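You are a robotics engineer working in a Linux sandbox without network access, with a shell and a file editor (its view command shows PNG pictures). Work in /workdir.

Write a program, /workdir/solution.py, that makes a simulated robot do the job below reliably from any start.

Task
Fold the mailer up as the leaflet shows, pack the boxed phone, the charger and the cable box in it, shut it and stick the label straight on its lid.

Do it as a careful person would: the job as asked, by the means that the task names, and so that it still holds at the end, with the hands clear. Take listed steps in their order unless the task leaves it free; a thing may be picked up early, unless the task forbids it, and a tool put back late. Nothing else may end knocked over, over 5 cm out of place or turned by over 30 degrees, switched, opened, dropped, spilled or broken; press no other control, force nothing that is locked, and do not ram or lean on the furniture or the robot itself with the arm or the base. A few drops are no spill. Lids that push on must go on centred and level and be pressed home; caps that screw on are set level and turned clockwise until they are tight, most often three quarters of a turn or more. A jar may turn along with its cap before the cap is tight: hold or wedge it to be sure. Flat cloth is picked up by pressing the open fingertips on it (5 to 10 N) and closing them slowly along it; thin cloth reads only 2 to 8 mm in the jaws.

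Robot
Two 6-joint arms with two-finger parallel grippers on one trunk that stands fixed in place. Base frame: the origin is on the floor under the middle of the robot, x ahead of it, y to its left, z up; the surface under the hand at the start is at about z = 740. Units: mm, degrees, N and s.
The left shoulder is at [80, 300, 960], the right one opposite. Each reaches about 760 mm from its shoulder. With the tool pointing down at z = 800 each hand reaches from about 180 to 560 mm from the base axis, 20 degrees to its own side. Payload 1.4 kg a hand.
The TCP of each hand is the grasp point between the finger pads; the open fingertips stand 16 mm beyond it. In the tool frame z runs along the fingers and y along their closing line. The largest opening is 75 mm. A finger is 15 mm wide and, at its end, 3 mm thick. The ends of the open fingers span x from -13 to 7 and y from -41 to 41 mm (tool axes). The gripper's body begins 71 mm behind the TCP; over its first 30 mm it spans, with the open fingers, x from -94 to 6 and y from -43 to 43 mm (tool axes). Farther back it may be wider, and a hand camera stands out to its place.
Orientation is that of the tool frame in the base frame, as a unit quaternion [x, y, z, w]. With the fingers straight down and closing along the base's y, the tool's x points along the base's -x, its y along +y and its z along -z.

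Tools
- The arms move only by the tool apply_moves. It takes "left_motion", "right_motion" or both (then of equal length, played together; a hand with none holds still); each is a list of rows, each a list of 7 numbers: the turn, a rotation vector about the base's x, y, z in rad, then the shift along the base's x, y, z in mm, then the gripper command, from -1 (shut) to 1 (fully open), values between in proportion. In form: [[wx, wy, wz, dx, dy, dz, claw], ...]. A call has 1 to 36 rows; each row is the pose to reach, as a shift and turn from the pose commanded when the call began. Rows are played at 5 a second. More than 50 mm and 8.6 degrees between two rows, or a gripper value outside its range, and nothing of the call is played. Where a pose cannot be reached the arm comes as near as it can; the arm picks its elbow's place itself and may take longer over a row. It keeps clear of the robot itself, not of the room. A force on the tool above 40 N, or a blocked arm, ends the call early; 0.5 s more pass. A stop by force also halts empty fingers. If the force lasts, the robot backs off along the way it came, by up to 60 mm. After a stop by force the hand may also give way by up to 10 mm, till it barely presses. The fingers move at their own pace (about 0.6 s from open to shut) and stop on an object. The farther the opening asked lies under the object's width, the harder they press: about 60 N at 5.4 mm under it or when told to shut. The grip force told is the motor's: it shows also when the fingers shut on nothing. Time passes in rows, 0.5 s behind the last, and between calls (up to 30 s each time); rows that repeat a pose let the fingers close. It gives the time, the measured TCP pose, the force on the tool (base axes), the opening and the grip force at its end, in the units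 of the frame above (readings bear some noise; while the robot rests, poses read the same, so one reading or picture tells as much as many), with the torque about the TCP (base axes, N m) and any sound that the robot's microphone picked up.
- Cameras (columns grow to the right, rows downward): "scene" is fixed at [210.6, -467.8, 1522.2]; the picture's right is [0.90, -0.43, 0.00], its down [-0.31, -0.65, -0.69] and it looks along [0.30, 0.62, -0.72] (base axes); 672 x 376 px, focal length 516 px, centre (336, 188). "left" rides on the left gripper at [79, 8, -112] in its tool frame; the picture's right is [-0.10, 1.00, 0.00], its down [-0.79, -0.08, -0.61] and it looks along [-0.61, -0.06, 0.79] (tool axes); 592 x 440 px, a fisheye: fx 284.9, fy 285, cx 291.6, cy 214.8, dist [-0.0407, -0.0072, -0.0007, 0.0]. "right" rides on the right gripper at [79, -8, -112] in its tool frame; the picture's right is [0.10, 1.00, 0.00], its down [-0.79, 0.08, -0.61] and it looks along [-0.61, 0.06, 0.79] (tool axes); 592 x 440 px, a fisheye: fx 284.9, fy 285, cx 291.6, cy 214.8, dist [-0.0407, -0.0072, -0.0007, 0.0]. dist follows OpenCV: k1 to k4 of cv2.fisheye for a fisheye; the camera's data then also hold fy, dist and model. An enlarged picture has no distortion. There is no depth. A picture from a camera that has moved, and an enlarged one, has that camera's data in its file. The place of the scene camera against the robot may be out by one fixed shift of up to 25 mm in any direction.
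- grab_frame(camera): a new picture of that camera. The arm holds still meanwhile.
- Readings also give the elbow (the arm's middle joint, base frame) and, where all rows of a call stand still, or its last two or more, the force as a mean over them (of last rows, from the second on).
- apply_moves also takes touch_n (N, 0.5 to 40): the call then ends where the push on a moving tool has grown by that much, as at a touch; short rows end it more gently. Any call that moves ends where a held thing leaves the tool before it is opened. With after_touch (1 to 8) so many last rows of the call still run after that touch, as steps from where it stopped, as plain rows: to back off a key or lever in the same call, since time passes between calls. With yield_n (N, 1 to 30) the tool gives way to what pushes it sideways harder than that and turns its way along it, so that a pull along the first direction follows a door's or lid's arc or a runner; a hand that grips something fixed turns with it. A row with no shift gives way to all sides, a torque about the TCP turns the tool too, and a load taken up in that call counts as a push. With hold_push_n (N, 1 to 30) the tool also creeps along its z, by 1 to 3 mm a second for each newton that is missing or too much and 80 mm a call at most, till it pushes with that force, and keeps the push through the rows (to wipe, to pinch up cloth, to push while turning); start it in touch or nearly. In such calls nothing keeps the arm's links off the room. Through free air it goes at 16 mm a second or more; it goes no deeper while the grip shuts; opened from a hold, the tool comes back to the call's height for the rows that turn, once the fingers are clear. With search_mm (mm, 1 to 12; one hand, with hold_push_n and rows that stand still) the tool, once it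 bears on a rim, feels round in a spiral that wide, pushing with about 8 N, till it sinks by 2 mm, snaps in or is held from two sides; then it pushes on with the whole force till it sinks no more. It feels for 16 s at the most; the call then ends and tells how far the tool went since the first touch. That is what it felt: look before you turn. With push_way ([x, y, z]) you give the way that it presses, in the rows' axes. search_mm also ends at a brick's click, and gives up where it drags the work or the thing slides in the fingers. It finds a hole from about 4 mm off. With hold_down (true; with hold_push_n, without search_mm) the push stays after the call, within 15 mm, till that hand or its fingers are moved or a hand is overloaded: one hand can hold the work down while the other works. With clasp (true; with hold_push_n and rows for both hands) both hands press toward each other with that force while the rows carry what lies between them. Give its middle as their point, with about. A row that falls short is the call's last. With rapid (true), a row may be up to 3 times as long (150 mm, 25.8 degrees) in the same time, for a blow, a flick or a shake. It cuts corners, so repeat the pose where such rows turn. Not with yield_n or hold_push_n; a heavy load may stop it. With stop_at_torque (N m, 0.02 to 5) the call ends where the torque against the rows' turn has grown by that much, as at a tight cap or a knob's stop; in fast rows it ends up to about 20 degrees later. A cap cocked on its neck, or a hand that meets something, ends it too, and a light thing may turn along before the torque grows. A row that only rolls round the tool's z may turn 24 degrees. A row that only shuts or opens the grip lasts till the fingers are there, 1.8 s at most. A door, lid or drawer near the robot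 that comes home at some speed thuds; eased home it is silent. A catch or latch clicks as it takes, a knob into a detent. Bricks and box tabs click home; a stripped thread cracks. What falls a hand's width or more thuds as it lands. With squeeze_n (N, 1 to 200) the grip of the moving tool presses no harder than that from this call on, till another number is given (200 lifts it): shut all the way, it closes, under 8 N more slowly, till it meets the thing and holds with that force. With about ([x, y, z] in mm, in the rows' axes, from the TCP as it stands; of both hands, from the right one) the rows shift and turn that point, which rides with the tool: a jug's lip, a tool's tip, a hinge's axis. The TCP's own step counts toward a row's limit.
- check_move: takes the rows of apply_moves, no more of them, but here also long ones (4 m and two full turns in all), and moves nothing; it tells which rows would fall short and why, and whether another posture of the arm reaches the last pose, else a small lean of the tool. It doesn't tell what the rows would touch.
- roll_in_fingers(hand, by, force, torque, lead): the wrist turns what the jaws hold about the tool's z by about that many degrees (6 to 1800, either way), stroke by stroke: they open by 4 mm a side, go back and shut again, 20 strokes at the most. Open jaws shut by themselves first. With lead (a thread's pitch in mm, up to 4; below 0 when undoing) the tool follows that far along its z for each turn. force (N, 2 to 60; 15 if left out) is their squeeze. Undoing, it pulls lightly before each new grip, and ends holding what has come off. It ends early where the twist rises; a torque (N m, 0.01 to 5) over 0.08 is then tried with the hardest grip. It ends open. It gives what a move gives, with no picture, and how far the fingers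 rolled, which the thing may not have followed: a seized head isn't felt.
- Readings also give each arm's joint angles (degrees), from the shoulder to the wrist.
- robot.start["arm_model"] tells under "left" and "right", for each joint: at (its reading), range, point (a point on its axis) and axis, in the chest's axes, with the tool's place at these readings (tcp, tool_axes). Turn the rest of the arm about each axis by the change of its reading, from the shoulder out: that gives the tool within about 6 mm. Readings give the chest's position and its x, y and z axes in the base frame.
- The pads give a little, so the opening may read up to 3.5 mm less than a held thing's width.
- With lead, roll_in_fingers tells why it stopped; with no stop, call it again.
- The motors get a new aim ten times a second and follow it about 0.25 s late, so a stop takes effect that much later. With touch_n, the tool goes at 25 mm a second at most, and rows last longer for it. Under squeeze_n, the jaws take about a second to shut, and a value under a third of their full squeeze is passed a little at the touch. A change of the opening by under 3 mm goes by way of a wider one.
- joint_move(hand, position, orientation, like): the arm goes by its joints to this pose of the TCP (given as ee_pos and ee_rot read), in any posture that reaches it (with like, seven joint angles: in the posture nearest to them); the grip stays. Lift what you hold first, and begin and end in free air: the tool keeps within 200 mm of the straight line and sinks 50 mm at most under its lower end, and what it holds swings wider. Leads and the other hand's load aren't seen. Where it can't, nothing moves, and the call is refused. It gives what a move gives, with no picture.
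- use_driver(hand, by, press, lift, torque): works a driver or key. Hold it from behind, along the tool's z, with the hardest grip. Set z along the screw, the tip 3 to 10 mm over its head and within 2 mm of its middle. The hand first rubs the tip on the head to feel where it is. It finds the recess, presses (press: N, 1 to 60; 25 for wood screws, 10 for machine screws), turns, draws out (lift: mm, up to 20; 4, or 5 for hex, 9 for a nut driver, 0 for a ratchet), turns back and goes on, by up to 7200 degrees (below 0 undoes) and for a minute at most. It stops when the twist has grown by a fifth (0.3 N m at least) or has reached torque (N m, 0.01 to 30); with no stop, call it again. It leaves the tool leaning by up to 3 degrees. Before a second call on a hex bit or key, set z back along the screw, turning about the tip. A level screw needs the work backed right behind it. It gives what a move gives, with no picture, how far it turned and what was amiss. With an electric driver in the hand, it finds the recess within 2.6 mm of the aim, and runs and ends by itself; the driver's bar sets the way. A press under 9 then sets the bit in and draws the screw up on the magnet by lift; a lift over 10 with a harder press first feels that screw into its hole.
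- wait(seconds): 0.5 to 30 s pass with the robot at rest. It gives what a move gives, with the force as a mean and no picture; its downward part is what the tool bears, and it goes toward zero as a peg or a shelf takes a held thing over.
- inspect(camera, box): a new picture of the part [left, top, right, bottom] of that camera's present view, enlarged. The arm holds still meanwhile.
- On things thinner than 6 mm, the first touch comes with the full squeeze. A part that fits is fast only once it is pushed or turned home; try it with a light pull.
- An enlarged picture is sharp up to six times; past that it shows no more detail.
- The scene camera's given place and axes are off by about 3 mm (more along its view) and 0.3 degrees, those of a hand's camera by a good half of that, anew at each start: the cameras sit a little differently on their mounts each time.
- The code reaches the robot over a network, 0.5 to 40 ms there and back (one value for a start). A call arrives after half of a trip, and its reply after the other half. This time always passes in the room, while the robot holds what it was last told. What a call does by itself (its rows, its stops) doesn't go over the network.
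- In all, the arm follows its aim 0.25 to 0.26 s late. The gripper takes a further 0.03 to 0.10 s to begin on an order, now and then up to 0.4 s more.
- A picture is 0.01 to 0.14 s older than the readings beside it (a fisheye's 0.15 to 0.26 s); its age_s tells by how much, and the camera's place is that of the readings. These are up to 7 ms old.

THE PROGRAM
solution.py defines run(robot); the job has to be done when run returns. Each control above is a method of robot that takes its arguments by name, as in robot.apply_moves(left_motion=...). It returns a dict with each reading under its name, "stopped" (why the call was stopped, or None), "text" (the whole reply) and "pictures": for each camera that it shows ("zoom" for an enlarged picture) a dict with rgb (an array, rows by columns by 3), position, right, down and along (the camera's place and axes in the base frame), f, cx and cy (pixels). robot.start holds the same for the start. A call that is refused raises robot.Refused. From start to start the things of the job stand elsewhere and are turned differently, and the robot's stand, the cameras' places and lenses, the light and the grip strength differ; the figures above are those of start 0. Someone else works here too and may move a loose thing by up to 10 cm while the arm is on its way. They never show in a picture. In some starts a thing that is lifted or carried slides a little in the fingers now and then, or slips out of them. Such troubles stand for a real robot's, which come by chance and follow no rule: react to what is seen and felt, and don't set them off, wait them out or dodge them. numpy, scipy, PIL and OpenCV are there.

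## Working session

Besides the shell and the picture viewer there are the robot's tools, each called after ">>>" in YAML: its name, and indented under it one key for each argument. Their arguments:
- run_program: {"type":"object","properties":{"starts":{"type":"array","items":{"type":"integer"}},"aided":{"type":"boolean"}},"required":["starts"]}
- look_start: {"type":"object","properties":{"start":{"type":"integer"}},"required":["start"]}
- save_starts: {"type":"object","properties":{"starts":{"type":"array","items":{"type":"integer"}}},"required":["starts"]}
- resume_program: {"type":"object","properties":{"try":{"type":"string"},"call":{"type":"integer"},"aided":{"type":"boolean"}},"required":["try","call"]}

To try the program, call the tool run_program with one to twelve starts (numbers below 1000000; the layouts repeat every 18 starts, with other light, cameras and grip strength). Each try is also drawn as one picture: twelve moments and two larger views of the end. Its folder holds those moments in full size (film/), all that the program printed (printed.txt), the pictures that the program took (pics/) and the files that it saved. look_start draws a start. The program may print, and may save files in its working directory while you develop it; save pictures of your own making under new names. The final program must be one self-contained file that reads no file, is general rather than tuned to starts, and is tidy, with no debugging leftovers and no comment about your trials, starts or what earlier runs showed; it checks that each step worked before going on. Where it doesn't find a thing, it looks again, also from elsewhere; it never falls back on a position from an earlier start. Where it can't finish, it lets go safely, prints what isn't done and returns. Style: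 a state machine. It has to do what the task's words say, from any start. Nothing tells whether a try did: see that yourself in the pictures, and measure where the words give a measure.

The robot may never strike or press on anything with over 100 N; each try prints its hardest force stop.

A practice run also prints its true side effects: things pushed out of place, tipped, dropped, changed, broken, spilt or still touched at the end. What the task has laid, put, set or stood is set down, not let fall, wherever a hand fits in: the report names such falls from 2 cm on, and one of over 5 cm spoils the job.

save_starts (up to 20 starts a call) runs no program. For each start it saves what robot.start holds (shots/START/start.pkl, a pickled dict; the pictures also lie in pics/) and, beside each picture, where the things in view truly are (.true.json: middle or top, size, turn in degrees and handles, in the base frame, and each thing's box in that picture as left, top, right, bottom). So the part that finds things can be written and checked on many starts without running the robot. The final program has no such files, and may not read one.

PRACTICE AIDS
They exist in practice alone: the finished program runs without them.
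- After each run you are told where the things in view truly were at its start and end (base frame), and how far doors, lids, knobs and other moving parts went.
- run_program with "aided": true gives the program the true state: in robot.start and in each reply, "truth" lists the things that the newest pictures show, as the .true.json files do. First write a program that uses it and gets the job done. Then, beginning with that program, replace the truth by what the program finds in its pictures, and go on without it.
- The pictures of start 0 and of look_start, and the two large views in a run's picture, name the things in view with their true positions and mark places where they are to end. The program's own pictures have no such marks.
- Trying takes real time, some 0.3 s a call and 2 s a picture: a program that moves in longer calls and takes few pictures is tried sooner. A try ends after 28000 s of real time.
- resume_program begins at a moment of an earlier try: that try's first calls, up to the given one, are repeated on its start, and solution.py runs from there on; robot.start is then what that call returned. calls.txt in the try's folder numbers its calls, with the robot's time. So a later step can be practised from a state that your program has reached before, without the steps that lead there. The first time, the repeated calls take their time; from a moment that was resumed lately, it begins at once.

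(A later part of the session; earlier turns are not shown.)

```bash
cd /workdir && cat src/z_job.py
```

```text
# ---------------------------------------------------------------- the job

def on_bench(middle, spread):
    """How ill places suit work that wants the mailer square, lid away from the robot, about so far ahead."""
    return lambda yaw, x, y: (wrap(yaw + 90) / 7) ** 2 + ((x - middle) / spread) ** 2 + (y / 130) ** 2


def beside_end(end):
    """Points that the hands need free to fold an end of the mailer."""
    return [(SIGN[end] * u, v, 0) for u, v in ((245, -5), (160, 95), (160, -95))]


def flap_at_hand(yaw, x, y):
    """How ill places suit the raising of the back wall by the flap."""
    flap_x, flap_y = x - 255 * np.sin(np.radians(yaw)), y + 255 * np.cos(np.radians(yaw))
    far = np.hypot(flap_x - 80, np.abs(flap_y) - 300)
    return (np.maximum(far - 480, 0) / 25) ** 2 + (np.maximum(310 - flap_x, 0) / 15) ** 2 + (np.maximum(x - 480, 0) / 30) ** 2


class Job:
    """The state machine. The state follows from how the mailer is seen to be; each state works, and then the mailer is
    looked at again. A state that fails lets go, and comes round again if it is still needed."""

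    TRIES = 7

    def __init__(self, robot):
        self.rig = Rig(robot)
        self.world = self.rig.world
        self.eyes = Eyes(self.rig)
        self.mover = Mover(self.rig, self.eyes)
        self.folder = Closer(self.rig)
        self.packer = Packer(self.rig)
        self.labeller = Labeller(self.rig)
        self.done = set()
        self.tries = collections.Counter()
        self.unsure = None                                  # ranges of the hinges that have been worked on since the last look

    def state(self):
        angles = self.world.angles
        if "survey" not in self.done:
            return ("survey",)
        if self.unsure is not None:
            return ("look",)
        open_ends = [end for end in SIGN if end not in self.done]
        if max(angles["outer" + end] for end in SIGN) < 25 and max(angles[name] for name in EARS) < 45:
            if angles["back"] < 45:
                return ("raise_back",) if angles["flap"] + 3 * angles["back"] > 14 else ("lift_flap",)
            if angles["front"] < 9:
                return ("lift_front",)
            if angles["back"] < 76:
                return ("crimp_back",)
            if angles["front"] < 76:
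                return ("raise_front",)
        if open_ends:
            end = min(open_ends, key=self.cramped)
            return "seat_side" if angles["outer" + end] > 78 else "make_side", end
        for name in GOODS:
            if name not in self.done:
                return "pack", name
        if angles["back"] + angles["lid"] < 172:
            for end in SIGN:
                if angles["wing" + end] < 82:
                    return "fold_wing", end
            return ("bend_flap",) if angles["flap"] < 52 else ("shut",)
        if "label laid" not in self.done:
            return ("stick_label",)
        return None if "label" in self.done else ("smooth_label",)

    def run(self):
        while (state := self.state()) and self.tries[state] < self.TRIES:
            self.tries[state] += 1
            self.step(*state)
        self.let_go()
        for hand in HANDS:
            with contextlib.suppress(Trouble, self.rig.robot.Refused):
                self.rig.park(hand)
        print(f"Not done: the job ends at the step {' '.join(state)}." if state else "The job is done.")

    def step(self, name, *arguments):
        try:
            getattr(self, name)(*arguments)
        except (Trouble, self.rig.robot.Refused) as trouble:
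            print(f"{' '.join((name, *arguments))}: {trouble}")
            self.let_go()
            self.unsure = self.unsure or self.loose_hinges()

    def loose_hinges(self):
        """Ranges round the angles of the lid, its flap and the front wall, which anything may have bent while they stand free."""
        angles = self.world.angles
        names = ["lid", "flap"] * (45 < angles["back"] + angles["lid"] < 165) + ["front"] * (angles["front"] > 45 and not self.done & set(SIGN))
        return {name: (angles[name] - 30, angles[name] + 30) for name in names}

    def let_go(self):
        """Take both hands off whatever they touch, and back along their fingers."""
        rig = self.rig
        for hand in sorted(HANDS, key=lambda hand: hand == self.folder.holding):
            arm, now = rig.arms[hand], Stop(self.world.tool(hand))
            near = rig.posture(hand).from_cloud(card_cloud(self.world.frames()))[0] < 20
            with contextlib.suppress(Trouble, rig.robot.Refused):
                if arm.load:
                    self.packer.set_down(hand)
                elif hand in rig.busy or arm.squeeze > 3 and arm.opening > 1 or now.T[2, 3] < self.world.table + 50 or near:
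                    grip = min(arm.opening + 22, 75) * (arm.opening > 1)
                    rig.play({hand: [(arm.q + SAG, grip, np.zeros(6))]}, 3, squeeze_n=200)
                    rig.goal[hand] = None
                    rig.withdraw(hand, 60)
        rig.busy.clear()
        self.folder.holding = None

    def arranged(self, plan, unfit, room):
        """Slide the mailer to where plan() gives a low cost, unless it is there; returns what else plan gives."""
        world, loose = self.world, [name for name in GOODS if name not in self.done]
        for slides in range(8):
            here, found = world.place, []
            for route in itertools.islice(self.mover.routes(unfit, loose, room, 5 + 3 * slides), 7):
                world.x[30:33] = route[-1]
                cost, *ways = plan()
                world.x[30:33] = here
                found.append((cost + 3 * len(found), route, ways))
                if min(item[0] for item in found) < 22 + 6 * len(found):
                    break
            cost, route, ways = min(found, key=lambda item: item[0], default=(np.inf, None, None))
            if cost >= PROHIBITIVE:
                raise Trouble("there is no place with room for this")
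            if len(route) == 1:
                return ways
            self.mover.slide(route)
        raise Trouble("the mailer does not get to its place")

    def approach(self, way):
        """Take a hand to the start of its way, and look at the mailer from there."""
        before = self.world.mailer
        self.rig.travel(way.hand, way.build()[:len(way.stops)])
        self.eyes.track([self.rig.view(way.hand)])
        if np.any(np.array(gap(before, self.world.mailer)) > (25, 8)):
            raise Trouble("the mailer has been moved")

    # ------------------------------------------------------------ the states

    def survey(self):
        eyes = self.eyes
        views = eyes.look_round(50.0 * (self.tries["survey",] > 1))
        eyes.find_blank(views)
        missing = [name for name in GOODS if not eyes.find_good(views, name) and name not in self.rig.boxes]
        if not eyes.find_label(views) and "label" not in self.rig.boxes:
            missing.append("label")
        eyes.find_room(views)
        if missing:
            raise Trouble("not found: " + ", ".join(missing))
        self.done.add("survey")

    def look(self):
        again = self.tries["look",] - 1
        self.eyes.review(vec(3, 10) * (1 + again), HANDS[again % 2:][:1] if again else HANDS, **self.unsure)
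        self.unsure, self.tries["look",] = None, 0

    def lift(self, name, plan, last):
        """Prise a panel up a little, so that a finger gets under its edge."""
        for tilt in (15, last)[int(self.world.angles[name] > 3):]:
            way = plan(tilt)
            if way.cost >= PROHIBITIVE:
                raise Trouble(f"the {name} is out of reach")
            self.approach(way)
            self.unsure = {name: (0, 39)}
            self.folder.prise(way, name, 2 if tilt < 20 else 5)
            self.world.expect(name, crease_rest(1.05 * tilt) + 2, 4)
            self.world.loosen(2, 7)

    def back_plan(self):
        plan = self.folder.push_plan("back", "flap", ((-52, 280), (52, 280)), 118, 24, {"lid": 12, "flap": 6}, preload=4.5)
        return self.folder.two_handed(*plan)

    def lift_flap(self):
        def prising(tilt):
            return self.folder.prise_way("flap", [(-50, 50)], 51.7, 5, tilt)

        def plan():
            cost, flap = prising(48).cost, self.world.angles["flap"]
            if cost < PROHIBITIVE:
                self.world.x[World.HINGE["flap"]] = 24
                cost += self.back_plan()[0]
                self.world.x[World.HINGE["flap"]] = flap
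            return (cost,)
        self.arranged(plan, flap_at_hand, [(0, 290, 0)])
        self.lift("flap", prising, 48)

    def push_held(self, name, work, hold, seconds, **ranges):
        self.approach(hold)
        self.folder.hold(hold)
        self.approach(work)
        self.unsure = ranges
        self.folder.push(work, name, seconds)
        self.folder.release()

    def raise_back(self):
        work, hold = self.arranged(self.back_plan, flap_at_hand, [(0, 290, 0)])
        self.push_held("back", work, hold, 5, back=(0, 90), lid=(-6, 30), flap=(0, 48))

    def lift_front(self):
        def prising(tilt):
            return self.folder.prise_way("front", [(-80, -22), (22, 80)], 58.8, 5, tilt)
        self.arranged(lambda: (prising(38).cost,), on_bench(385, 16), [(0, -120, 0)])
        self.lift("front", prising, 38)

    def crimp_back(self):
        folder = self.folder
        work, hold = self.arranged(lambda: folder.two_handed(*folder.crimp_plan(146), held=(0, 5)), on_bench(380, 22), [(0, 150, 0)])
        self.approach(hold)
        folder.hold(hold)
        self.approach(work)
        self.unsure = dict(back=(60, 96), lid=(-33, 21), flap=(-42, 39))
        folder.crimp(work, 8)

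    def raise_front(self):
        def plan():
            pairs = []
            for hand, s in SIDE.items():
                pairs.append(self.folder.two_handed(*self.folder.push_plan("front", "front", ((50 * s, -116.3), (35 * s, -116.3)), 147, 15), [hand]))
                if pairs[-1][0] < 12:
                    break
            return min(pairs, key=lambda pair: pair[0])
        work, hold = self.arranged(plan, on_bench(390, 20), [(0, -140, 0)])
        self.push_held("front", work, hold, 8, front=(0, 99))
        for end in SIGN:
            self.world.expect("front ear" + end, -7, 4)

    def cramped(self, end):
        """What an end of the mailer lacks of room; an end that has been begun comes first."""
        lack = self.mover.hindrance(self.world.place[None], GOODS, beside_end(end))[1][0]
        return lack - self.world.angles["back ear" + end]

    def make_side(self, end):
        """While one hand holds the front wall, the other folds the ears of an end in and rolls the side over them."""
        folder, hand, world = self.folder, END_HAND[end], self.world

        def plan():
            roll = folder.best_way(*folder.roll_plan(end), [hand])
            hold = folder.best_way(*folder.pinch_plan(end), [OTHER[hand]], lambda way: folder.crowding(roll, way), 30)
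            cost = roll.cost + hold.cost + folder.crowding(roll, hold)
            for name in ("back ear" + end, "front ear" + end):
                if cost < PROHIBITIVE and world.angles[name] < 77:
                    cost += folder.ear_way(name, hold).cost / 2
            return cost, roll, hold
        roll, hold = self.arranged(plan, on_bench(380, 35), beside_end(end))
        self.approach(hold)
        self.unsure = {"front": (45, 96)}
        folder.pinch(hold)
        for name, least, seconds in 2 * [("back ear" + end, 77, 6), ("front ear" + end, 77, 6)] + [("back", 85, 1)]:
            if world.angles[name] < least and world.angles["outer" + end] < 25:
                way = folder.ear_way(name, hold, end)
                if way.cost >= PROHIBITIVE:
                    raise Trouble(f"the {name} is out of reach")
                self.approach(way)
                self.unsure = {name: (0 if name != "back" else 72, 105)}
                folder.push(way, name, seconds)
                self.eyes.review((1, 3), [hand], **self.unsure)
        self.approach(roll)
        self.unsure = {"outer" + end: (0, 93), "top" + end: (0, 96), "inner" + end: (0, 111)}
        if folder.roll(roll, end):
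            self.locked(end)
        folder.release()

    def seat_side(self, end):
        """Press home a side that stays up without having clicked. One that stays up through a second press is home."""
        way = self.folder.seat_way(end)
        if way.cost >= PROHIBITIVE:
            raise Trouble("the side is out of reach")
        self.approach(way)
        self.unsure = {"outer" + end: (42, 93), "top" + end: (30, 96), "inner" + end: (57, 111)}
        if self.folder.seat(way) or self.tries["seat_side", end] > 1:
            self.locked(end)

    def locked(self, end):
        self.done.add(end)
        self.world.lock(end)
        self.unsure = {}

    def locate(self, name, views=()):
        """Find one of the goods, or the label, near where it was; if these views do not show it, look from elsewhere."""
        eyes, was = self.eyes, self.rig.boxes[name][0][:3, 3]
        if name in GOODS and not views:
            views = [eyes.lookout(was, steep=self.world.footing(was, {}) > self.world.table)]
        for radius, target, hands in ((130, None, None), (130, was, HANDS), (400, self.world.mailer[:3, 3], HANDS), (400, was, HANDS[:1]), (620, was, HANDS[1:])):
            if hands:
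                views = [eyes.lookout(target, hands, steep=target is not was), self.rig.view("scene")]
            if eyes.find_label(views, near=was[:2], radius=radius) if name == "label" else eyes.find_good(views, name, was[:2], radius):
                return
        raise Trouble(f"the {name} is not to be seen")

    def reach_for(self, name, plan):
        """Take a hand to the start of the way that plan() gives for a thing, till the thing is seen where it was planned for."""
        rig = self.rig
        for _ in range(4):
            planned, way = rig.boxes[name][0], plan()
            if way.cost >= PROHIBITIVE:
                raise Trouble(f"the {name} is out of reach")
            views = []
            for stops in ([self.eyes.aside(way.hand, way.stops[0], planned[:3, 3]), *way.stops], way.stops):
                rig.travel(way.hand, stops)
                views.append(rig.view(way.hand))
            self.eyes.gauge_height(views, name)
            self.locate(name, views[1:])
            rig.boxes[name] = nearest_turn(rig.boxes[name][0], planned), rig.boxes[name][1]
            if max(gap(planned, rig.boxes[name][0])) < 20:
                return way
        raise Trouble(f"the {name} does not stay in its place")

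    def pack(self, name):
        """Look where a good lies. Unless that is well in the mailer, draw it within reach or put it in, and come round again."""
        rig, packer = self.rig, self.packer
        self.locate(name)
        if packer.lies_well(name, [other for other in GOODS if other in self.done]):
            self.done.add(name)
        elif not packer.inside(name) and packer.packing_way(name, False).cost > 30:
            packer.fetch(self.reach_for(name, lambda: packer.fetching_way(name)), name)
        else:
            if not packer.inside(name):
                self.arranged(lambda: (packer.packing_way(name).cost,), on_bench(375, 45), [(0, 0, 0)])
            way = self.reach_for(name, lambda: packer.packing_way(name))
            packer.take(way, name)
            arm, T = rig.arms[way.hand], self.world.tool(way.hand)
            arm.load = inverse(T) @ self.eyes.held_good(rig.view(way.hand), name, T @ arm.load[0]), *arm.load[1:]
            rig.travel(way.hand, [shifted(stop, 0, 0) for stop in way.build()[3:5]])
            self.eyes.track([rig.view(way.hand), rig.close_up(self.world.mailer[:3, 3], 190)])
            packer.put(way)

    def fold_wing(self, end):
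        folder, hand, angles = self.folder, END_HAND[end], self.world.angles
        bend = 106 if angles["flap"] < 52 and max(angles["wing" + other] for other in SIGN if other != end) > 82 else None

        def plan():
            work = folder.best_way(*folder.wing_plan(end), [hand], None, 100)
            hold = folder.best_way(*folder.clamp_plan(bend), [OTHER[hand]], lambda way: folder.crowding(work, way.part(0, 3)), 40)
            return work.cost + hold.cost + folder.crowding(work, hold.part(0, 3)), work, hold
        work, hold = self.arranged(plan, on_bench(365, 25), [(0, 110, 0)])
        self.approach(hold.part(0, 3))
        self.unsure = {"lid": (-33, 45), "flap": (0, 75), "wing" + end: (0, 105)}
        folder.pinch(hold)
        self.approach(work)
        folder.push(work, "wing" + end, 6)
        if bend:
            folder.bend(hold, 2)
        folder.release()

    def bend_flap(self):
        def plan():
            way = self.folder.best_way(*self.folder.clamp_plan(106), HANDS, None, 40)
            return way.cost, way
        way, = self.arranged(plan, on_bench(365, 25), [(0, 110, 0)])
        self.approach(way)
        self.unsure = dict(lid=(-33, 66), flap=(0, 75))
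        self.folder.pinch(way)
        self.folder.bend(way, 2)

    def shut(self):
        folder = self.folder
        work, hold = self.arranged(lambda: folder.two_handed(*folder.tuck_plan(), HANDS, (4, None), folder.backstop_way), on_bench(370, 25), [(0, 90, 0)])
        self.approach(work)
        self.unsure = dict(lid=(-24, 93), flap=(24, 99))
        folder.draw_lid(work)
        folder.back_up(hold)
        folder.tuck(work)
        folder.release()

    def stick_label(self):
        rig, labeller = self.rig, self.labeller
        self.locate("label")
        self.arranged(lambda: (labeller.taking_way().cost,), on_bench(385, 60), [(0, 0, 0)])
        take = self.reach_for("label", labeller.taking_way)
        labeller.take(take)
        lay, other = take.then, OTHER[take.hand]
        rig.travel(lay.hand, lay.stops)
        rig.busy.add(lay.hand)
        for _ in range(3):
            L = self.world.tool(lay.hand) @ inverse(labeller.grip)
            view = self.eyes.lookout(L[:3, 3], [other], steep=True)
            self.eyes.track([view])
            if (seen := self.eyes.held_label(view, L)) is not None:
                break
        else:
            raise Trouble("the label is not in the fingers")
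        press = labeller.pressing_way(nearest_turn(labeller.place(1), L), [(0, 25)], [other], lambda way: labeller.crowding(way, lay.part(0, 4)))
        rig.travel(other, press.stops[:1])
        labeller.lay(lay, press, seen)
        self.done.add("label laid")

    def smooth_label(self):
        planned = self.labeller.place(1)
        view = self.eyes.lookout(planned[:3, 3], steep=True)
        self.eyes.track([view])
        seen = self.eyes.spot([view], "label", planned[2, 3], planned[:2, 3], 80)
        if seen is None:
            raise Trouble("the label is not on the lid")
        self.labeller.smooth(nearest_turn(seen, planned))
        self.done.add("label")
```

```bash
cd /workdir && cat src/g_fold.py | head -c 29000
```

```text
# ---------------------------------------------------------------- handgrips

END_HAND = {"L": "left", "R": "right"}              # the hand that works at each end of the mailer


def leaning(first, a, second, b):
    """Direction from fingertips to wrist, a and b degrees off the upright toward two level directions."""
    return unit(UP + first * np.tan(np.radians(a)) + second * np.tan(np.radians(b)))


def on_toe(p, R, y=0.0):
    """Tool pose that puts the lower corner of a finger's end at p; y is that finger's place on the closing line."""
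    return tip_at(p + UP * 1.7 * abs(R[2, 1]) * (y == 0), R, vec(1 - 5.5 * np.clip(R[2, 0] / 0.15, -1, 1), y, 16))


def sunk(stop, press):
    """The stop a little under the surface that it lies on, so that the joints' friction is taken up downward."""
    return Stop(pose(stop.T[:3, 3] - 3 * UP, stop.T[:3, :3]), stop.grip, press, torque=stop.torque)


def crease_rest(fold):
    """The angle that a crease springs back to once it has been held at a fold for some seconds."""
    return max(0.63 * (fold - 11), 0)


def crease_fold(rest):
    return rest / 0.63 + 11


def crease_moment(name, rest, angle):
    """What it takes, in N mm, to bend a crease from its rest: it is soft up to its former fold, and yields from there.
    Folded far over, a wall bears on the side panels with its ears."""
    poly, panel = PANELS[name]["poly"], PANELS[name]
    at_crease = poly[np.abs((poly - panel["hinge"][:2]) @ panel["out"][:2]) < 0.5]
    strength = 1.15 if name.startswith(("top", "inner")) else 1.9
    moment = strength * np.ptp(at_crease @ panel["axis"][:2]) * np.clip((angle - rest) / max(crease_fold(rest) - rest, 17), 0, 1)
    return moment + (name in ("front", "back")) * np.clip(30 * (angle - 132), 0, 500)


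class Way:
    """A rated way for one hand. build() gives its stops for the mailer's newest known place."""

    def __init__(self, hand, build, stops, posture, cost):
        self.hand, self.build, self.stops, self.posture, self.cost = hand, build, stops, posture, cost
        self.told = self.held = self.then = None
        self.lets_go = False                                # whether the other hand stops holding at its last stop

    def part(self, first, last):
        """The same way with only some of its stops to be kept clear."""
        pick = slice(first, last)
        way = Way(self.hand, self.build, self.stops[pick], Posture(self.posture.arm, self.posture.q[pick], self.posture.opening[pick, 0]), self.cost)
        way.lets_go = last is not None and self.stops[last - 1].press.any()
        return way


class Hands:
    """Plans ways for the hands, and lets one of them hold the mailer down while the other works."""

    HOLD_FORCE = 18.0

    def __init__(self, rig):
        self.rig, self.world = rig, rig.world
        self.holding = self.holding_press = None

    def tip(self, hand):
        return apply(self.world.tool(hand), TIP)

    def best_way(self, build, bounds, hands=HANDS, beside=None, count=60):
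        """The best way, of either hand and either roll, that build(flip, *x) -> (cost, stops) gives within bounds.
        beside(way) tells what it costs to take it together with a way of the other hand."""
        found, clouds = [], {}
        for hand, flip in itertools.product(hands, (1, -1)):
            def cost(x, hand=hand, flip=flip):
                own, stops = build(flip, *x)
                rated, posture = self.rig.rate(hand, stops, clouds)
                way = Way(hand, lambda: build(flip, *x)[1], stops, posture, own + rated)
                return way.cost + (beside(way) if beside else 0), way
            known = self.rig.known[build.__qualname__, hand, flip]
            found.append(search(cost, bounds, self.rig.rng, count, min([item[0] for item in found], default=np.inf), known[-8:]))
            if found[-1][0] < PROHIBITIVE:
                known.append(found[-1][2])
        return min(found, key=lambda item: item[0])[1]

    def crowding(self, work, hold):
        """Cost of a way of work taken while the other hand stays at the end of its way."""
        if max(work.cost, hold.cost) >= PROHIBITIVE:
            return 2 * PROHIBITIVE
        work.told = work.told or self.rig.commanded(work.hand, work.stops)
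        hold.held = hold.held or (Posture(self.rig.arms[hold.hand], hold.posture.q[-1], 0), self.rig.commanded(hold.hand, hold.stops[-1:]))
        cost = shortfall(work.posture.from_arm(hold.held[0]), 4, 20) + shortfall(work.told.from_arm(hold.held[1]), 12, 35)
        if work.lets_go:
            leaving = self.rig.commanded(hold.hand, [shifted(hold.stops[-1], 0), hold.stops[0]])
            cost += shortfall(leaving.from_arm(self.rig.commanded(work.hand, work.stops[-1:])), 15, 40)
        if hold.stops[-1].touch[0] != "base":
            return cost
        M = inverse(self.world.mailer)
        at, force = apply(M, [apply(stop.T, TIP) for stop in work.stops]), np.array([M[:3, :3] @ stop.press for stop in work.stops])
        foot, down = apply(M, apply(hold.stops[-1].T, TIP)), self.HOLD_FORCE - force[:, 2]
        moment = cross(at - foot, force)
        pressure = foot[:2] + moment[:, [1, 0]] * (1, -1) / down[:, None]
        return cost + shortfall((125, 57) - np.abs(pressure), -8, 15) + shortfall(32 - np.abs(moment[:, 2]) / down, -8, 20)

    def hold_way(self, work):
        """The best way to press shut fingers on the base while the other hand takes a way of work."""
        shapes = list({tuple(stop.shape.items()): stop.shape for stop in work.stops}.values())
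        under = ("base",) + tuple(name for name in ("outerL", "outerR") if self.world.angles[name] < 6 and name not in shapes[-1])
        span = [(108 if name in under else 80) * s for name, s in (("outerL", -1), ("outerR", 1))]

        def build(flip, u, v, a, b, roll):
            M = self.world.mailer
            T = on_toe(apply(M, (u, v, HALF_CARD)), axes(-leaning(M[:3, 0], a, M[:3, 1], b), flip * polar(roll)))
            down = [Stop(T, press=-self.HOLD_FORCE * UP, shape=shape, touch=under) for shape in shapes]
            return (a * a + b * b) / 2500 + 3 * (82 < abs(u) < 97), [shifted(shifted(down[0], 8 * UP), 70)] + down
        return self.best_way(build, [span, (-45, 45), (-48, 48), (-40, 40), (-90, 90)], [OTHER[work.hand]],
                             lambda way: self.crowding(work, way), 120)

    def two_handed(self, build, bounds, hands=HANDS, held=(0, None), holder=None):
        """The best pair of a way of work and a way to hold the mailer during the held ones of its stops, with their cost.
        holder(work) finds the latter; it presses on the base unless another is given."""
        pairs = []
        for work in sorted((self.best_way(build, bounds, [hand]) for hand in hands), key=lambda way: way.cost):
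            for _ in range(3):
                if work.cost >= min([PROHIBITIVE] + [pair[0] - 2 for pair in pairs]):
                    break
                hold = (holder or self.hold_way)(work.part(*held))
                pairs.append((work.cost + hold.cost + self.crowding(work.part(*held), hold), work, hold))
                if pairs[-1][0] > work.cost + 5:
                    work = self.best_way(build, bounds, [work.hand], lambda way: self.crowding(way.part(*held), hold))
                    pairs.append((work.cost + hold.cost + self.crowding(work.part(*held), hold), work, hold))
                if pairs[-1][0] < 12:
                    return min(pairs, key=lambda pair: pair[0])
        return min(pairs, key=lambda pair: pair[0], default=(PROHIBITIVE, None, None))

    def land(self, hand, stop, settle=False):
        """Set the fingertips down gently at a stop, then take up its press."""
        self.rig.go(hand, [shifted(stop, 5.5 * UP)], 45)
        if settle:
            self.rig.settle(hand, 1.2, 3)
        self.rig.go(hand, [shifted(stop, -3 * UP), sunk(stop, stop.press)], 10)

    def hold(self, way):
        above, down = way.build()[:2]
        self.rig.go(way.hand, [shifted(down, 16 * UP)], 100)
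        self.land(way.hand, down)
        self.grasped(way.hand)

    def grasped(self, hand):
        """From now on this hand holds the mailer, with the press that it has."""
        self.holding, self.holding_press = hand, self.rig.here(hand).press
        self.rig.busy.add(hand)

    def pinch(self, way):
        """Take hold of the mailer by a wall."""
        above, round_it, shut = way.build()[:3]
        self.rig.go(way.hand, [round_it], 80)
        self.rig.follow({way.hand: [shifted(shut, 0)]}, 5)
        if not 1 < self.rig.arms[way.hand].opening < 6:
            raise Trouble("the fingers have missed the mailer")
        self.rig.go(way.hand, [shut], 20)
        self.grasped(way.hand)
        for name, angle in shut.shape.items():
            self.world.expect(name, angle, 2)

    def release(self):
        if self.holding:
            down = self.rig.here(self.holding)
            off = shifted(down, 0, 30) if self.rig.arms[self.holding].opening > 1 else shifted(down, 8 * UP)
            self.rig.go(self.holding, [shifted(down, 0), off], 90, 0)
            self.rig.withdraw(self.holding, 70)
        self.rig.busy.discard(self.holding)
        self.holding = None

    def braced(self, hand, stops, speed):
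        """Take the working hand through its stops; the holding hand pushes back against its sideways press."""
        rows = {hand: self.rig.densify(hand, stops, speed)}
        if self.holding:
            down = self.rig.here(self.holding)
            rows[self.holding] = [Stop(down.T, 0, self.holding_press - (0.75, 0.75, 0) * row.press) for row in rows[hand]]
        self.rig.follow(rows)

    def drive(self, hand, stops, speed=50.0):
        """Take the working hand through its stops. The press grows and falls with the fingertip's lag, a side force keeps
        the fingertip from straying, and the hand goes on only when both errors are small. Returns the last stop reached."""
        share, aside, k = 0.6, np.zeros(3), 0
        for _ in range(len(stops) + 10):
            stop, way = stops[k], unit(stops[k].press)
            aside -= way * (aside @ way)
            self.braced(hand, [Stop(stop.T, stop.grip, share * stop.press + aside)], speed)
            miss = apply(stop.T, TIP) - self.tip(hand)
            lag, planned = miss @ way, max(np.linalg.norm(stop.press), 1.5)
            astray = np.linalg.norm(miss - lag * way)
            if k == len(stops) - 1 and lag < 3 and astray < 12:
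                return stop
            if lag > 25 or astray > 30:
                break
            share = np.clip(share + 0.7 * lag * (self.rig.force_for(hand, way) @ way) / planned, 0.3, min(3, 22 / planned))
            aside += self.rig.force_for(hand, unit(miss - lag * way) * max(astray - 3.5, 0))
            aside *= planned / max(np.linalg.norm(aside) * 1.7, planned)
            k = min(k + (lag < 5 and astray < 12), len(stops) - 1)
        return stops[max(k - 1, 0)]

    def steer(self, hand, stops, most, speed=45.0):
        """Take a hand through its stops against forces that are not well known: what it misses each by is turned into
        more press, up to most newtons. Returns how far it stays from the last."""
        extra = np.zeros(3)
        for stop in stops:
            for _ in range(4):
                self.rig.go(hand, [Stop(stop.T, stop.grip, stop.press + extra, torque=stop.torque)], speed)
                miss = apply(stop.T, TIP) - self.tip(hand)
                extra += 0.7 * self.rig.force_for(hand, miss)
                extra *= most / max(np.linalg.norm(extra), most)
                if np.linalg.norm(miss) < 4:
                    break
        return np.linalg.norm(miss)

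    def pause(self, seconds):
        self.rig.take(self.rig.robot.wait(seconds=seconds))


class Folder(Hands):
    """The handgrips that fold the mailer's panels."""

    def prise_way(self, name, places, length, slack, tilt):
        """A way to raise a panel that lies on the table with one open gripper: one fingertip stands behind the crease,
        the other squeezes against a cut edge, length from it, and the hand tilts. places are ranges along the crease."""
        world, panel = self.world, PANELS[name]

        def build(flip, side, f, lean):
            frames, rest = world.frames(), max(world.angles[name], 0)
            F, (low, high) = frames[panel["parent"]], places[min(int(side), len(places) - 1)]
            out, axis = F[:3, :3] @ panel["out"], F[:3, :3] @ panel["axis"]
            reach = length * polar(rest)[0] + HALF_CARD * polar(rest)[1]
            behind = min(10.0, 75 - slack - reach)
            span = behind + reach
            foot = apply(F, panel["hinge"] + np.abs(panel["axis"]) * (low + (high - low) * f) - behind * panel["out"]) + HALF_CARD * UP
            touch = tuple(NAMES[k] for k in panel["carries"]) + (panel["parent"], "base", "outerL", "outerR")

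            def stop(angle, width, grip, down, moment):
                R = turn(axis * (angle - 2.5)) @ axes(-leaning(axis, lean, out, 0), flip * out)
                T = on_toe(foot, R, -flip * (width / 2 + 1))
                torque = cross(foot - apply(T, TIP), -down * UP) + axis * moment
                return Stop(T, grip, -down * UP, {name: rest + angle * span / reach}, touch, torque)
            landing = stop(0, span + slack, span + slack, 18, -250)
            tilted = [stop(a, span, span, 24, 1.2 * crease_moment(name, rest, rest + 1.15 * a)) for a in np.linspace(0, tilt, 5)]
            return (lean / 14) ** 2, [shifted(landing, 22 * UP), landing] + tilted
        return self.best_way(build, [(0, len(places)), (0, 1), (-25, 25)], count=30)

    def prise(self, way, name, seconds):
        """The fingers close only so far that the standing one cannot slide over the crease.
        Where they meet no edge, they land again a little farther in."""
        rig, hand = self.rig, way.hand
        stops = way.build()
        least, squeeze = stops[-1].grip - 14, 15 if name == "front" else 12
        inward = unit((stops[-1].T[:3, 3] - stops[2].T[:3, 3]) * (1, 1, 0))
        for step in (0, 5, 10):
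            landing, *tilted = [Stop(shifted(stop, step * inward).T, stop.grip, stop.press, torque=stop.torque) for stop in stops[1:]]
            tilted = [Stop(stop.T, least, stop.press, torque=stop.torque) for stop in tilted]
            self.land(hand, landing, settle=True)
            rig.follow({hand: [Stop(rig.here(hand).T, least, landing.press, torque=landing.torque)]}, 6, squeeze_n=squeeze)
            if rig.arms[hand].squeeze > 3:
                break
            rig.go(hand, [shifted(landing, 6 * UP, least)], 40)
        rig.go(hand, tilted, 22)
        self.pause(seconds)
        rig.go(hand, tilted[-2:1:-1], 40)
        rig.follow({hand: [shifted(tilted[2], 0, landing.grip)]}, 3, squeeze_n=200)
        rig.go(hand, [shifted(tilted[2], 25, landing.grip)], 70)

    def push_plan(self, name, on, edge, last, overlap, flex=None, drag=0.0, preload=0.0):
        """What folds the crease name to the angle last with shut fingers, which reach behind an edge of the panel on.
        flex gives the angles by which the creases between the two give way meanwhile. With drag, the fingers
        draw the panel down by so many millimetres beyond a right angle; preload presses them on an edge that they lift by friction."""
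        world, ends = self.world, (vec(*edge[0], 0), vec(*edge[1], 0))
        across = cross(UP, unit(ends[1] - ends[0]))
        across *= np.sign((PANELS[on]["poly"].mean(0) - edge[0]) @ across[:2])

        def build(flip, f, a, b, roll):
            rest = world.angles[name]
            angles = np.linspace(rest, last, int((last - rest) / 14) + 2)
            moments = np.array([crease_moment(name, rest, angle) for angle in angles])
            shapes = [{name: angle, **{k: world.angles[k] + give * moment / moments[-1] for k, give in (flex or {}).items()}}
                      for angle, moment in zip(angles, moments)]
            F = np.array([world.frames(**shape)[on] for shape in shapes])
            at, inward, normal = F[:, :3, :3] @ (ends[0] + (ends[1] - ends[0]) * f) + F[:, :3, 3], F[:, :3, :3] @ across, F[:, :3, 2]
            ahead = unit((inward[0] + normal[0]) * (1, 1, 0))
            R = axes(-leaning(-ahead, a, cross(UP, ahead), b), flip * yaw_turn(roll) @ ahead)
            facing, deep = normal @ R[:, 2], inward @ R[:, 2]
            along = units(R[:, 2] - np.maximum(facing, 0)[:, None] * (normal - inward))
            contact = units(normal * np.where(facing < 0, deep, 1)[:, None] - inward * np.minimum(facing, 0)[:, None])
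            riding = np.clip((0.95 - (contact * normal).sum(1)) / 0.3, 0, 1)
            room = np.clip((at[:, 2] - world.table - 5) / np.maximum(-along[:, 2], 0.01), 1.0, overlap)
            p = at + along * (room + (room[0] - room) * riding)[:, None]
            p, shift = self.bearing(F, on, p, R, -contact)
            way = units(contact + normal * 0.8 + inward * 0.4 * (1 - riding)[:, None])
            centre, axis = hinge_line(world.frames(), name)
            force = way * (moments / np.maximum(cross(p - centre, way) @ axis, 20))[:, None]
            sinking = drag * np.clip((angles - 80) / (last - 80), 0, 1)[:, None] * UP
            p, force = p - sinking, force - sinking / 6 + preload * riding[:, None] * contact
            lowest = world.table + 2 + np.abs(R[2, :2]) @ (6, 2)
            stops = [Stop(tip_at(np.maximum(tip, (-np.inf, -np.inf, lowest)), R), 0, press, shape, (on,)) for tip, press, shape in zip(p, force, shapes)]
            ready = shifted(stops[0], -10 * unit(contact[0] * (1, 1, 0)))
            cost = ((shift / 10) ** 2).mean()
            cost += shortfall((along * inward).sum(1), 0.3, 0.7) + shortfall((contact * normal).sum(1), 0.2, 0.6)
            return cost + shortfall(p[:, 2] - world.table, 2, 4) + 10 * bool(drag) * shortfall(p[-1, 2] - world.table, 8, 13), [shifted(ready, 35), ready] + stops
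        return build, [(0, 1), (-55, 62), (-55, 55), (-90, 90)]

    @staticmethod
    def bearing(F, name, p, R, away):
        """Fingertip places, moved from p along away, at which the gripper just touches a panel; how far they moved."""
        P = (CARD_POINTS[name] @ F[:, :3, :3].transpose(0, 2, 1) + (F[:, :3, 3] - p)[:, None]) @ R + TIP
        step, shift = (away @ R)[:, None], np.full(len(p), 50.0)
        for _ in range(5):
            shift = np.maximum(shift - gripper_distance(P - step * shift[:, None, None], 0).min(1) + HALF_CARD, 3)
        return p + away * shift[:, None], shift

    def push(self, way, name, seconds):
        rig, hand = self.rig, way.hand
        above, ready, *stops = way.build()
        rig.go(hand, [ready, shifted(stops[0], 0)], 60)
        reached = self.drive(hand, stops[not stops[0].press.any():])
        self.pause(seconds)
        rest = max(crease_rest(reached.shape[name]), self.world.angles[name])
        back = [stop for stop in stops[::-1] if rest - 30 < stop.shape[name] <= reached.shape[name]]
        self.braced(hand, [shifted(stop, 0) for stop in back] + [shifted(back[-1], 45)], 90)
        self.world.expect(name, rest, 8)

    def ear_way(self, name, hold, end=None):
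        """A way to fold an ear in, or to set the back wall upright by its edge at an end, while the other hand holds."""
        end = end or name[-1]
        s = SIGN[end]
        if name == "back":
            plans = [(((93 * s, 90), (93 * s, 108)), 93, 14)]
        elif name.startswith("back"):
            plans = [(((146.3 * s, 72), (146.3 * s, 90)), 142, 16, None, 8)]
        else:
            plans = [(((146.3 * s, -72), (146.3 * s, -95)), 143, 16), (((128 * s, -108), (138 * s, -108)), 143, 22)]
        ways = [self.best_way(*self.push_plan(name, name, *plan), [END_HAND[end]], lambda way: self.crowding(way, hold), 120) for plan in plans]
        for way in ways:
            way.cost += self.crowding(way, hold)
        return min(ways, key=lambda way: way.cost)

    def on_lid(self, flip, u, lean, **shape):
        """The tool's pose when it reaches over the tuck flap, as deep as its lean allows, and pinches the lid."""
        F = self.world.frames(**shape)["lid"]
        v = 287 - polar(abs(lean)) @ (87, -6, 0)
        return F @ tip_at(vec(u, v, 0), axes((np.tan(np.radians(lean)), -1, 0), flip * UP))

    def crimp_plan(self, last):
        """What folds the half raised back wall to the angle last: the hand draws the lid upright, pinches it from above
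        and pushes it down, so that the wall folds under it and the lid is left leaning back, out of the way."""
        world = self.world

        def build(flip, u, reaching, lean):
            rest, back = world.angles["back"], world.mailer[:3, 1]

            def stop(wall, lid, slant=None, grip=0):
                shape = {"back": wall, "lid": lid}
                T, frames = self.on_lid(flip, u, lean, **shape), world.frames(**shape)
                if slant is None:
                    return Stop(T, grip, shape=shape, touch=("lid", "flap"))
                (crease, axis), foot, way = hinge_line(frames, "lid"), hinge_line(frames, "back")[0], slant * back - UP
                bent = np.clip(18 * lid, -320, 320)
                moment = crease_moment("back", rest, wall) - bent
                force, arm = (0.95 if wall == last else 0.7) * way * moment / (cross(crease - foot, way) @ axis), crease - apply(T, TIP)
                return Stop(T, grip, force, shape, ("lid", "flap"), axis * bent + cross(arm - axis * (arm @ axis), force))

            def fork(behind, below, **shape):
                edge = apply(world.frames(**shape)["flap"], (u, 280, 0))
                return Stop(tip_at(edge - back * behind + R[:, 2] * below, R), 75, shape=shape, touch=("lid", "flap"))
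            R = self.on_lid(flip, u, reaching, back=90, lid=0)[:3, :3]
            upright = max(rest, 85)
            stops = [stop(*step) for step in ((98, 0, -1), (112, -8, -0.3), (128, -20, -0.1), (138, -30, 0), (last, -38, 0.1))]
            left = {"back": crease_rest(last), "lid": -crease_rest(36), "flap": 9, "back earL": -12, "back earR": -12}
            taking = [fork(20, -18), fork(20, 35), stop(upright, 90 - upright, grip=46)]
            leaving = [stop(left["back"] + 5, -12), fork(-8, 35, **left), fork(-8, -18, **left)]
            return (u / 50) ** 2 + (reaching / 30) ** 2 + (lean / 12) ** 2, taking + stops + leaving
        return build, [(-55, 55), (-35, 35), (-25, 25)]

    def crimp(self, way, seconds):
        rig, hand = self.rig, way.hand
        above, fork, taken, *stops, upright, loose, clear = way.build()
        rig.go(hand, [fork], 90)
        self.steer(hand, [taken], 6, 70)
        self.steer(hand, [shifted(taken, 0, 16)], 6)
        rig.follow({hand: [Stop(taken.T, 0, rig.here(hand).press)]}, 4)
        if self.tip(hand)[2] > apply(self.world.frames(**taken.shape)["flap"], PANELS["flap"]["hinge"])[2] - 8:
            raise Trouble("the fingers do not reach the lid")
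        self.braced(hand, stops[:2], 45)
        self.release()
        rig.make_room(hand, stops)
        rig.go(hand, stops[2:], 40)
        self.pause(seconds)
        rig.go(hand, [Stop(stop.T, 0, stop.press / 3, torque=stop.torque / 3) for stop in stops[-2:0:-1]] + [upright], 60)
        rig.go(hand, [shifted(upright, 0, 24), loose, clear], 110)
        for name, angle in clear.shape.items():
            self.world.expect(name, angle, 8)

    # Rolling a side over: the leading fingertip's u and height, the opening, the share of the hand's outward lean,
    # the press outward and down, and the three creases. The fingertip presses close to the top of the wall for a while,
    # so that the top crease is folded well before the inner one gives way.
    ROLL = [(228, 32, 0, 1, 0, 0, (14, 0, 0)), (188, 28, 0, 1, 0, 0, (26, 0, 0)), (174, 67, 0, 1, -0.6, -0.5, (42, 0, 0)),
            (148, 89, 0, 0.95, -0.6, -0.3, (60, 0, 0)), (122, 100, 0, 0.8, -0.6, 0, (77, 0, 0)), (98, 102, 0, 0.65, -0.8, 0, (90, 0, 0)),
            (80, 98, 10, 0.55, -0.9, 0.8, (90, 25, 0)), (64, 87, 42, 0.5, -0.4, 1.5, (90, 52, 0)), (60, 74, 56, 0.6, 0, 2.5, (90, 66, 0)),
            (70, 68, 37, 0.6, -0.5, 4, (90, 72, 0)), (77, 63, 25, 0.56, -0.5, 7, (90, 82, 5)), (77, 56, 25, 0.56, 0, 9, (90, 95, 10)),
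            (76, 45, 24, 0.3, 0.8, 7, (90, 95, 40)), (72, 29, 29, 0, 1, 3.5, (90, 92, 60)), (69, 16, 33, 0, 0.4, 1.5, (90, 90, 66)),
            (78, 17, 22, 0, 0, 0, (90, 90, 76)), (88, 21, 10, 0, 0, 0, (90, 90, 90))]
    # The same for a side that stands half open: the outer finger sets the outer wall upright first.
    ROLL_ON = [(114, 88, 62, 1, 0, 0, (50, 50, 65)), (78, 90, 62, 1, -1.2, 0, (64, 50, 65)), (58, 88, 62, 1, -1.8, 0, (88, 50, 65)),
               (56, 66, 50, 0.45, -1.8, 0, (90, 50, 65)), (57, 44, 46, 0, -1, 1, (90, 55, 65)), (62, 29, 41, 0, 0, 2, (90, 70, 68))]

    def roll_plan(self, end):
        """What rolls a side over the ears: one finger pushes it up from below and takes the inner wall round and down,
        while the other comes down outside the outer wall, till the two pinch the double wall."""
        s, names = SIGN[end], ("outer" + end, "top" + end, "inner" + end)
        touch = names + ("front ear" + end, "back ear" + end)
        steps = self.ROLL if self.world.angles[names[0]] < 25 else self.ROLL_ON + self.ROLL[-3:]

        def build(flip, v, forward, outward):
            M = self.world.mailer
            out, stops = s * M[:3, 0], []
            for u, height, grip, lean, across, down, angles in steps:
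                R = axes(-leaning(-M[:3, 1], forward * (0.3 + 0.7 * lean), out, outward * lean), flip * out)
                T = tip_at(apply(M, (s * u, v, height)), R, vec(1, -flip * grip / 2, 16))
                stops.append(Stop(T, grip, across * out - down * UP, dict(zip(names, angles)), touch))
            done = shifted(stops[-1], 0, 36)
            cost = ((v + 5) / 25) ** 2 + ((forward - 10) / 20) ** 2 + ((outward - 46) / 6) ** 2
            return cost, [shifted(stops[0], 60)] + stops + [done, shifted(done, 70)]
        return build, [(-30, 10), (-10, 30), (36, 54)]

    def tilted(self, stop, end, angle):
        """A stop of the hand that pinches the mailer, when it has tipped the end up by an angle."""
        M = self.world.mailer
        D = twist([*(-SIGN[end] * angle * M[:3, 1]), 0, 0, 0], apply(M, (-SIGN[end] * 97, 0, -HALF_CARD)))
        return Stop(D @ stop.T, 0, -2 * UP, stop.shape, NAMES)

    def pinch_plan(self, end):
        """What holds the mailer by its front wall, well away from one end, and can tip that end up."""
        s = SIGN[end]

        def build(flip, u, lean):
            shape = {"front": 87}
            F, tip = self.world.frames()["front"], vec(-s * u, -88, 0)
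            L = tip_at(tip, axes((s * np.tan(np.radians(lean)), 1, 0), flip * UP))
            round_it = Stop(F @ L, 54, touch=("front",))
            shut = Stop(self.world.frames(**shape)["front"] @ L, 0, -10 * UP, shape, ("front",))
            return ((lean - 20) / 25) ** 2 + ((u - 40) / 25) ** 2, [shifted(round_it, 60), round_it, shut, self.tilted(shut, end, 14), shut]
        return build, [(20, 70), (0, 45)]

    def roll(self, way, end):
        rig, hand, holder = self.rig, way.hand, self.holding
        above, *stops, loose, clear = way.build()
        held, rig.heard = rig.here(holder), ""
        if self.world.angles["outer" + end] < 25:
            rig.go(holder, [self.tilted(held, end, angle) for angle in (0, 14)], 60)
            rig.go(hand, stops[:2], 80)
            rig.go(holder, [self.tilted(held, end, 0), held], 50)
            stops = stops[2:]
        for stop in stops[:-1]:
            self.braced(hand, [stop], 50)
            if stop.press[2] < -8:
                self.pause(3)
        locked = self.lock(hand, stops[-1])
        rig.follow({hand: [loose]}, 3, squeeze_n=200)
        rig.go(hand, [clear], 90)
        for name, angle in zip(loose.shape, (70, 60, 80)):
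            self.world.expect(name, angle, 8)
        return locked

    def lock(self, hand, stop):
        """Pinch a rolled side and drag its inner wall down till the tabs click. The pinch has to be just so light
        that the outer finger slides. Returns whether they did."""
        rig, arm, squeeze = self.rig, self.rig.arms[hand], 26.0
        for _ in range(3):
            rig.follow({hand: [shifted(stop, 0, 0)]}, 6, squeeze_n=squeeze)
            if "click" in rig.heard or not 6 < arm.opening < 13:
                break
            before = self.tip(hand)[2]
            rig.go(hand, [Stop(stop.T, 0, -33 * UP)], 20, 3)
            squeeze += 4 if before - self.tip(hand)[2] > 7 else -5
            rig.go(hand, [shifted(stop, 0, 0)], 20)
            if "click" in rig.heard:
                break
            rig.follow({hand: [shifted(stop, 0, 12), shifted(stop, 2, 12)]}, 2)
        return "click" in rig.heard

    def seat_way(self, end):
        """A way to press on a s
```

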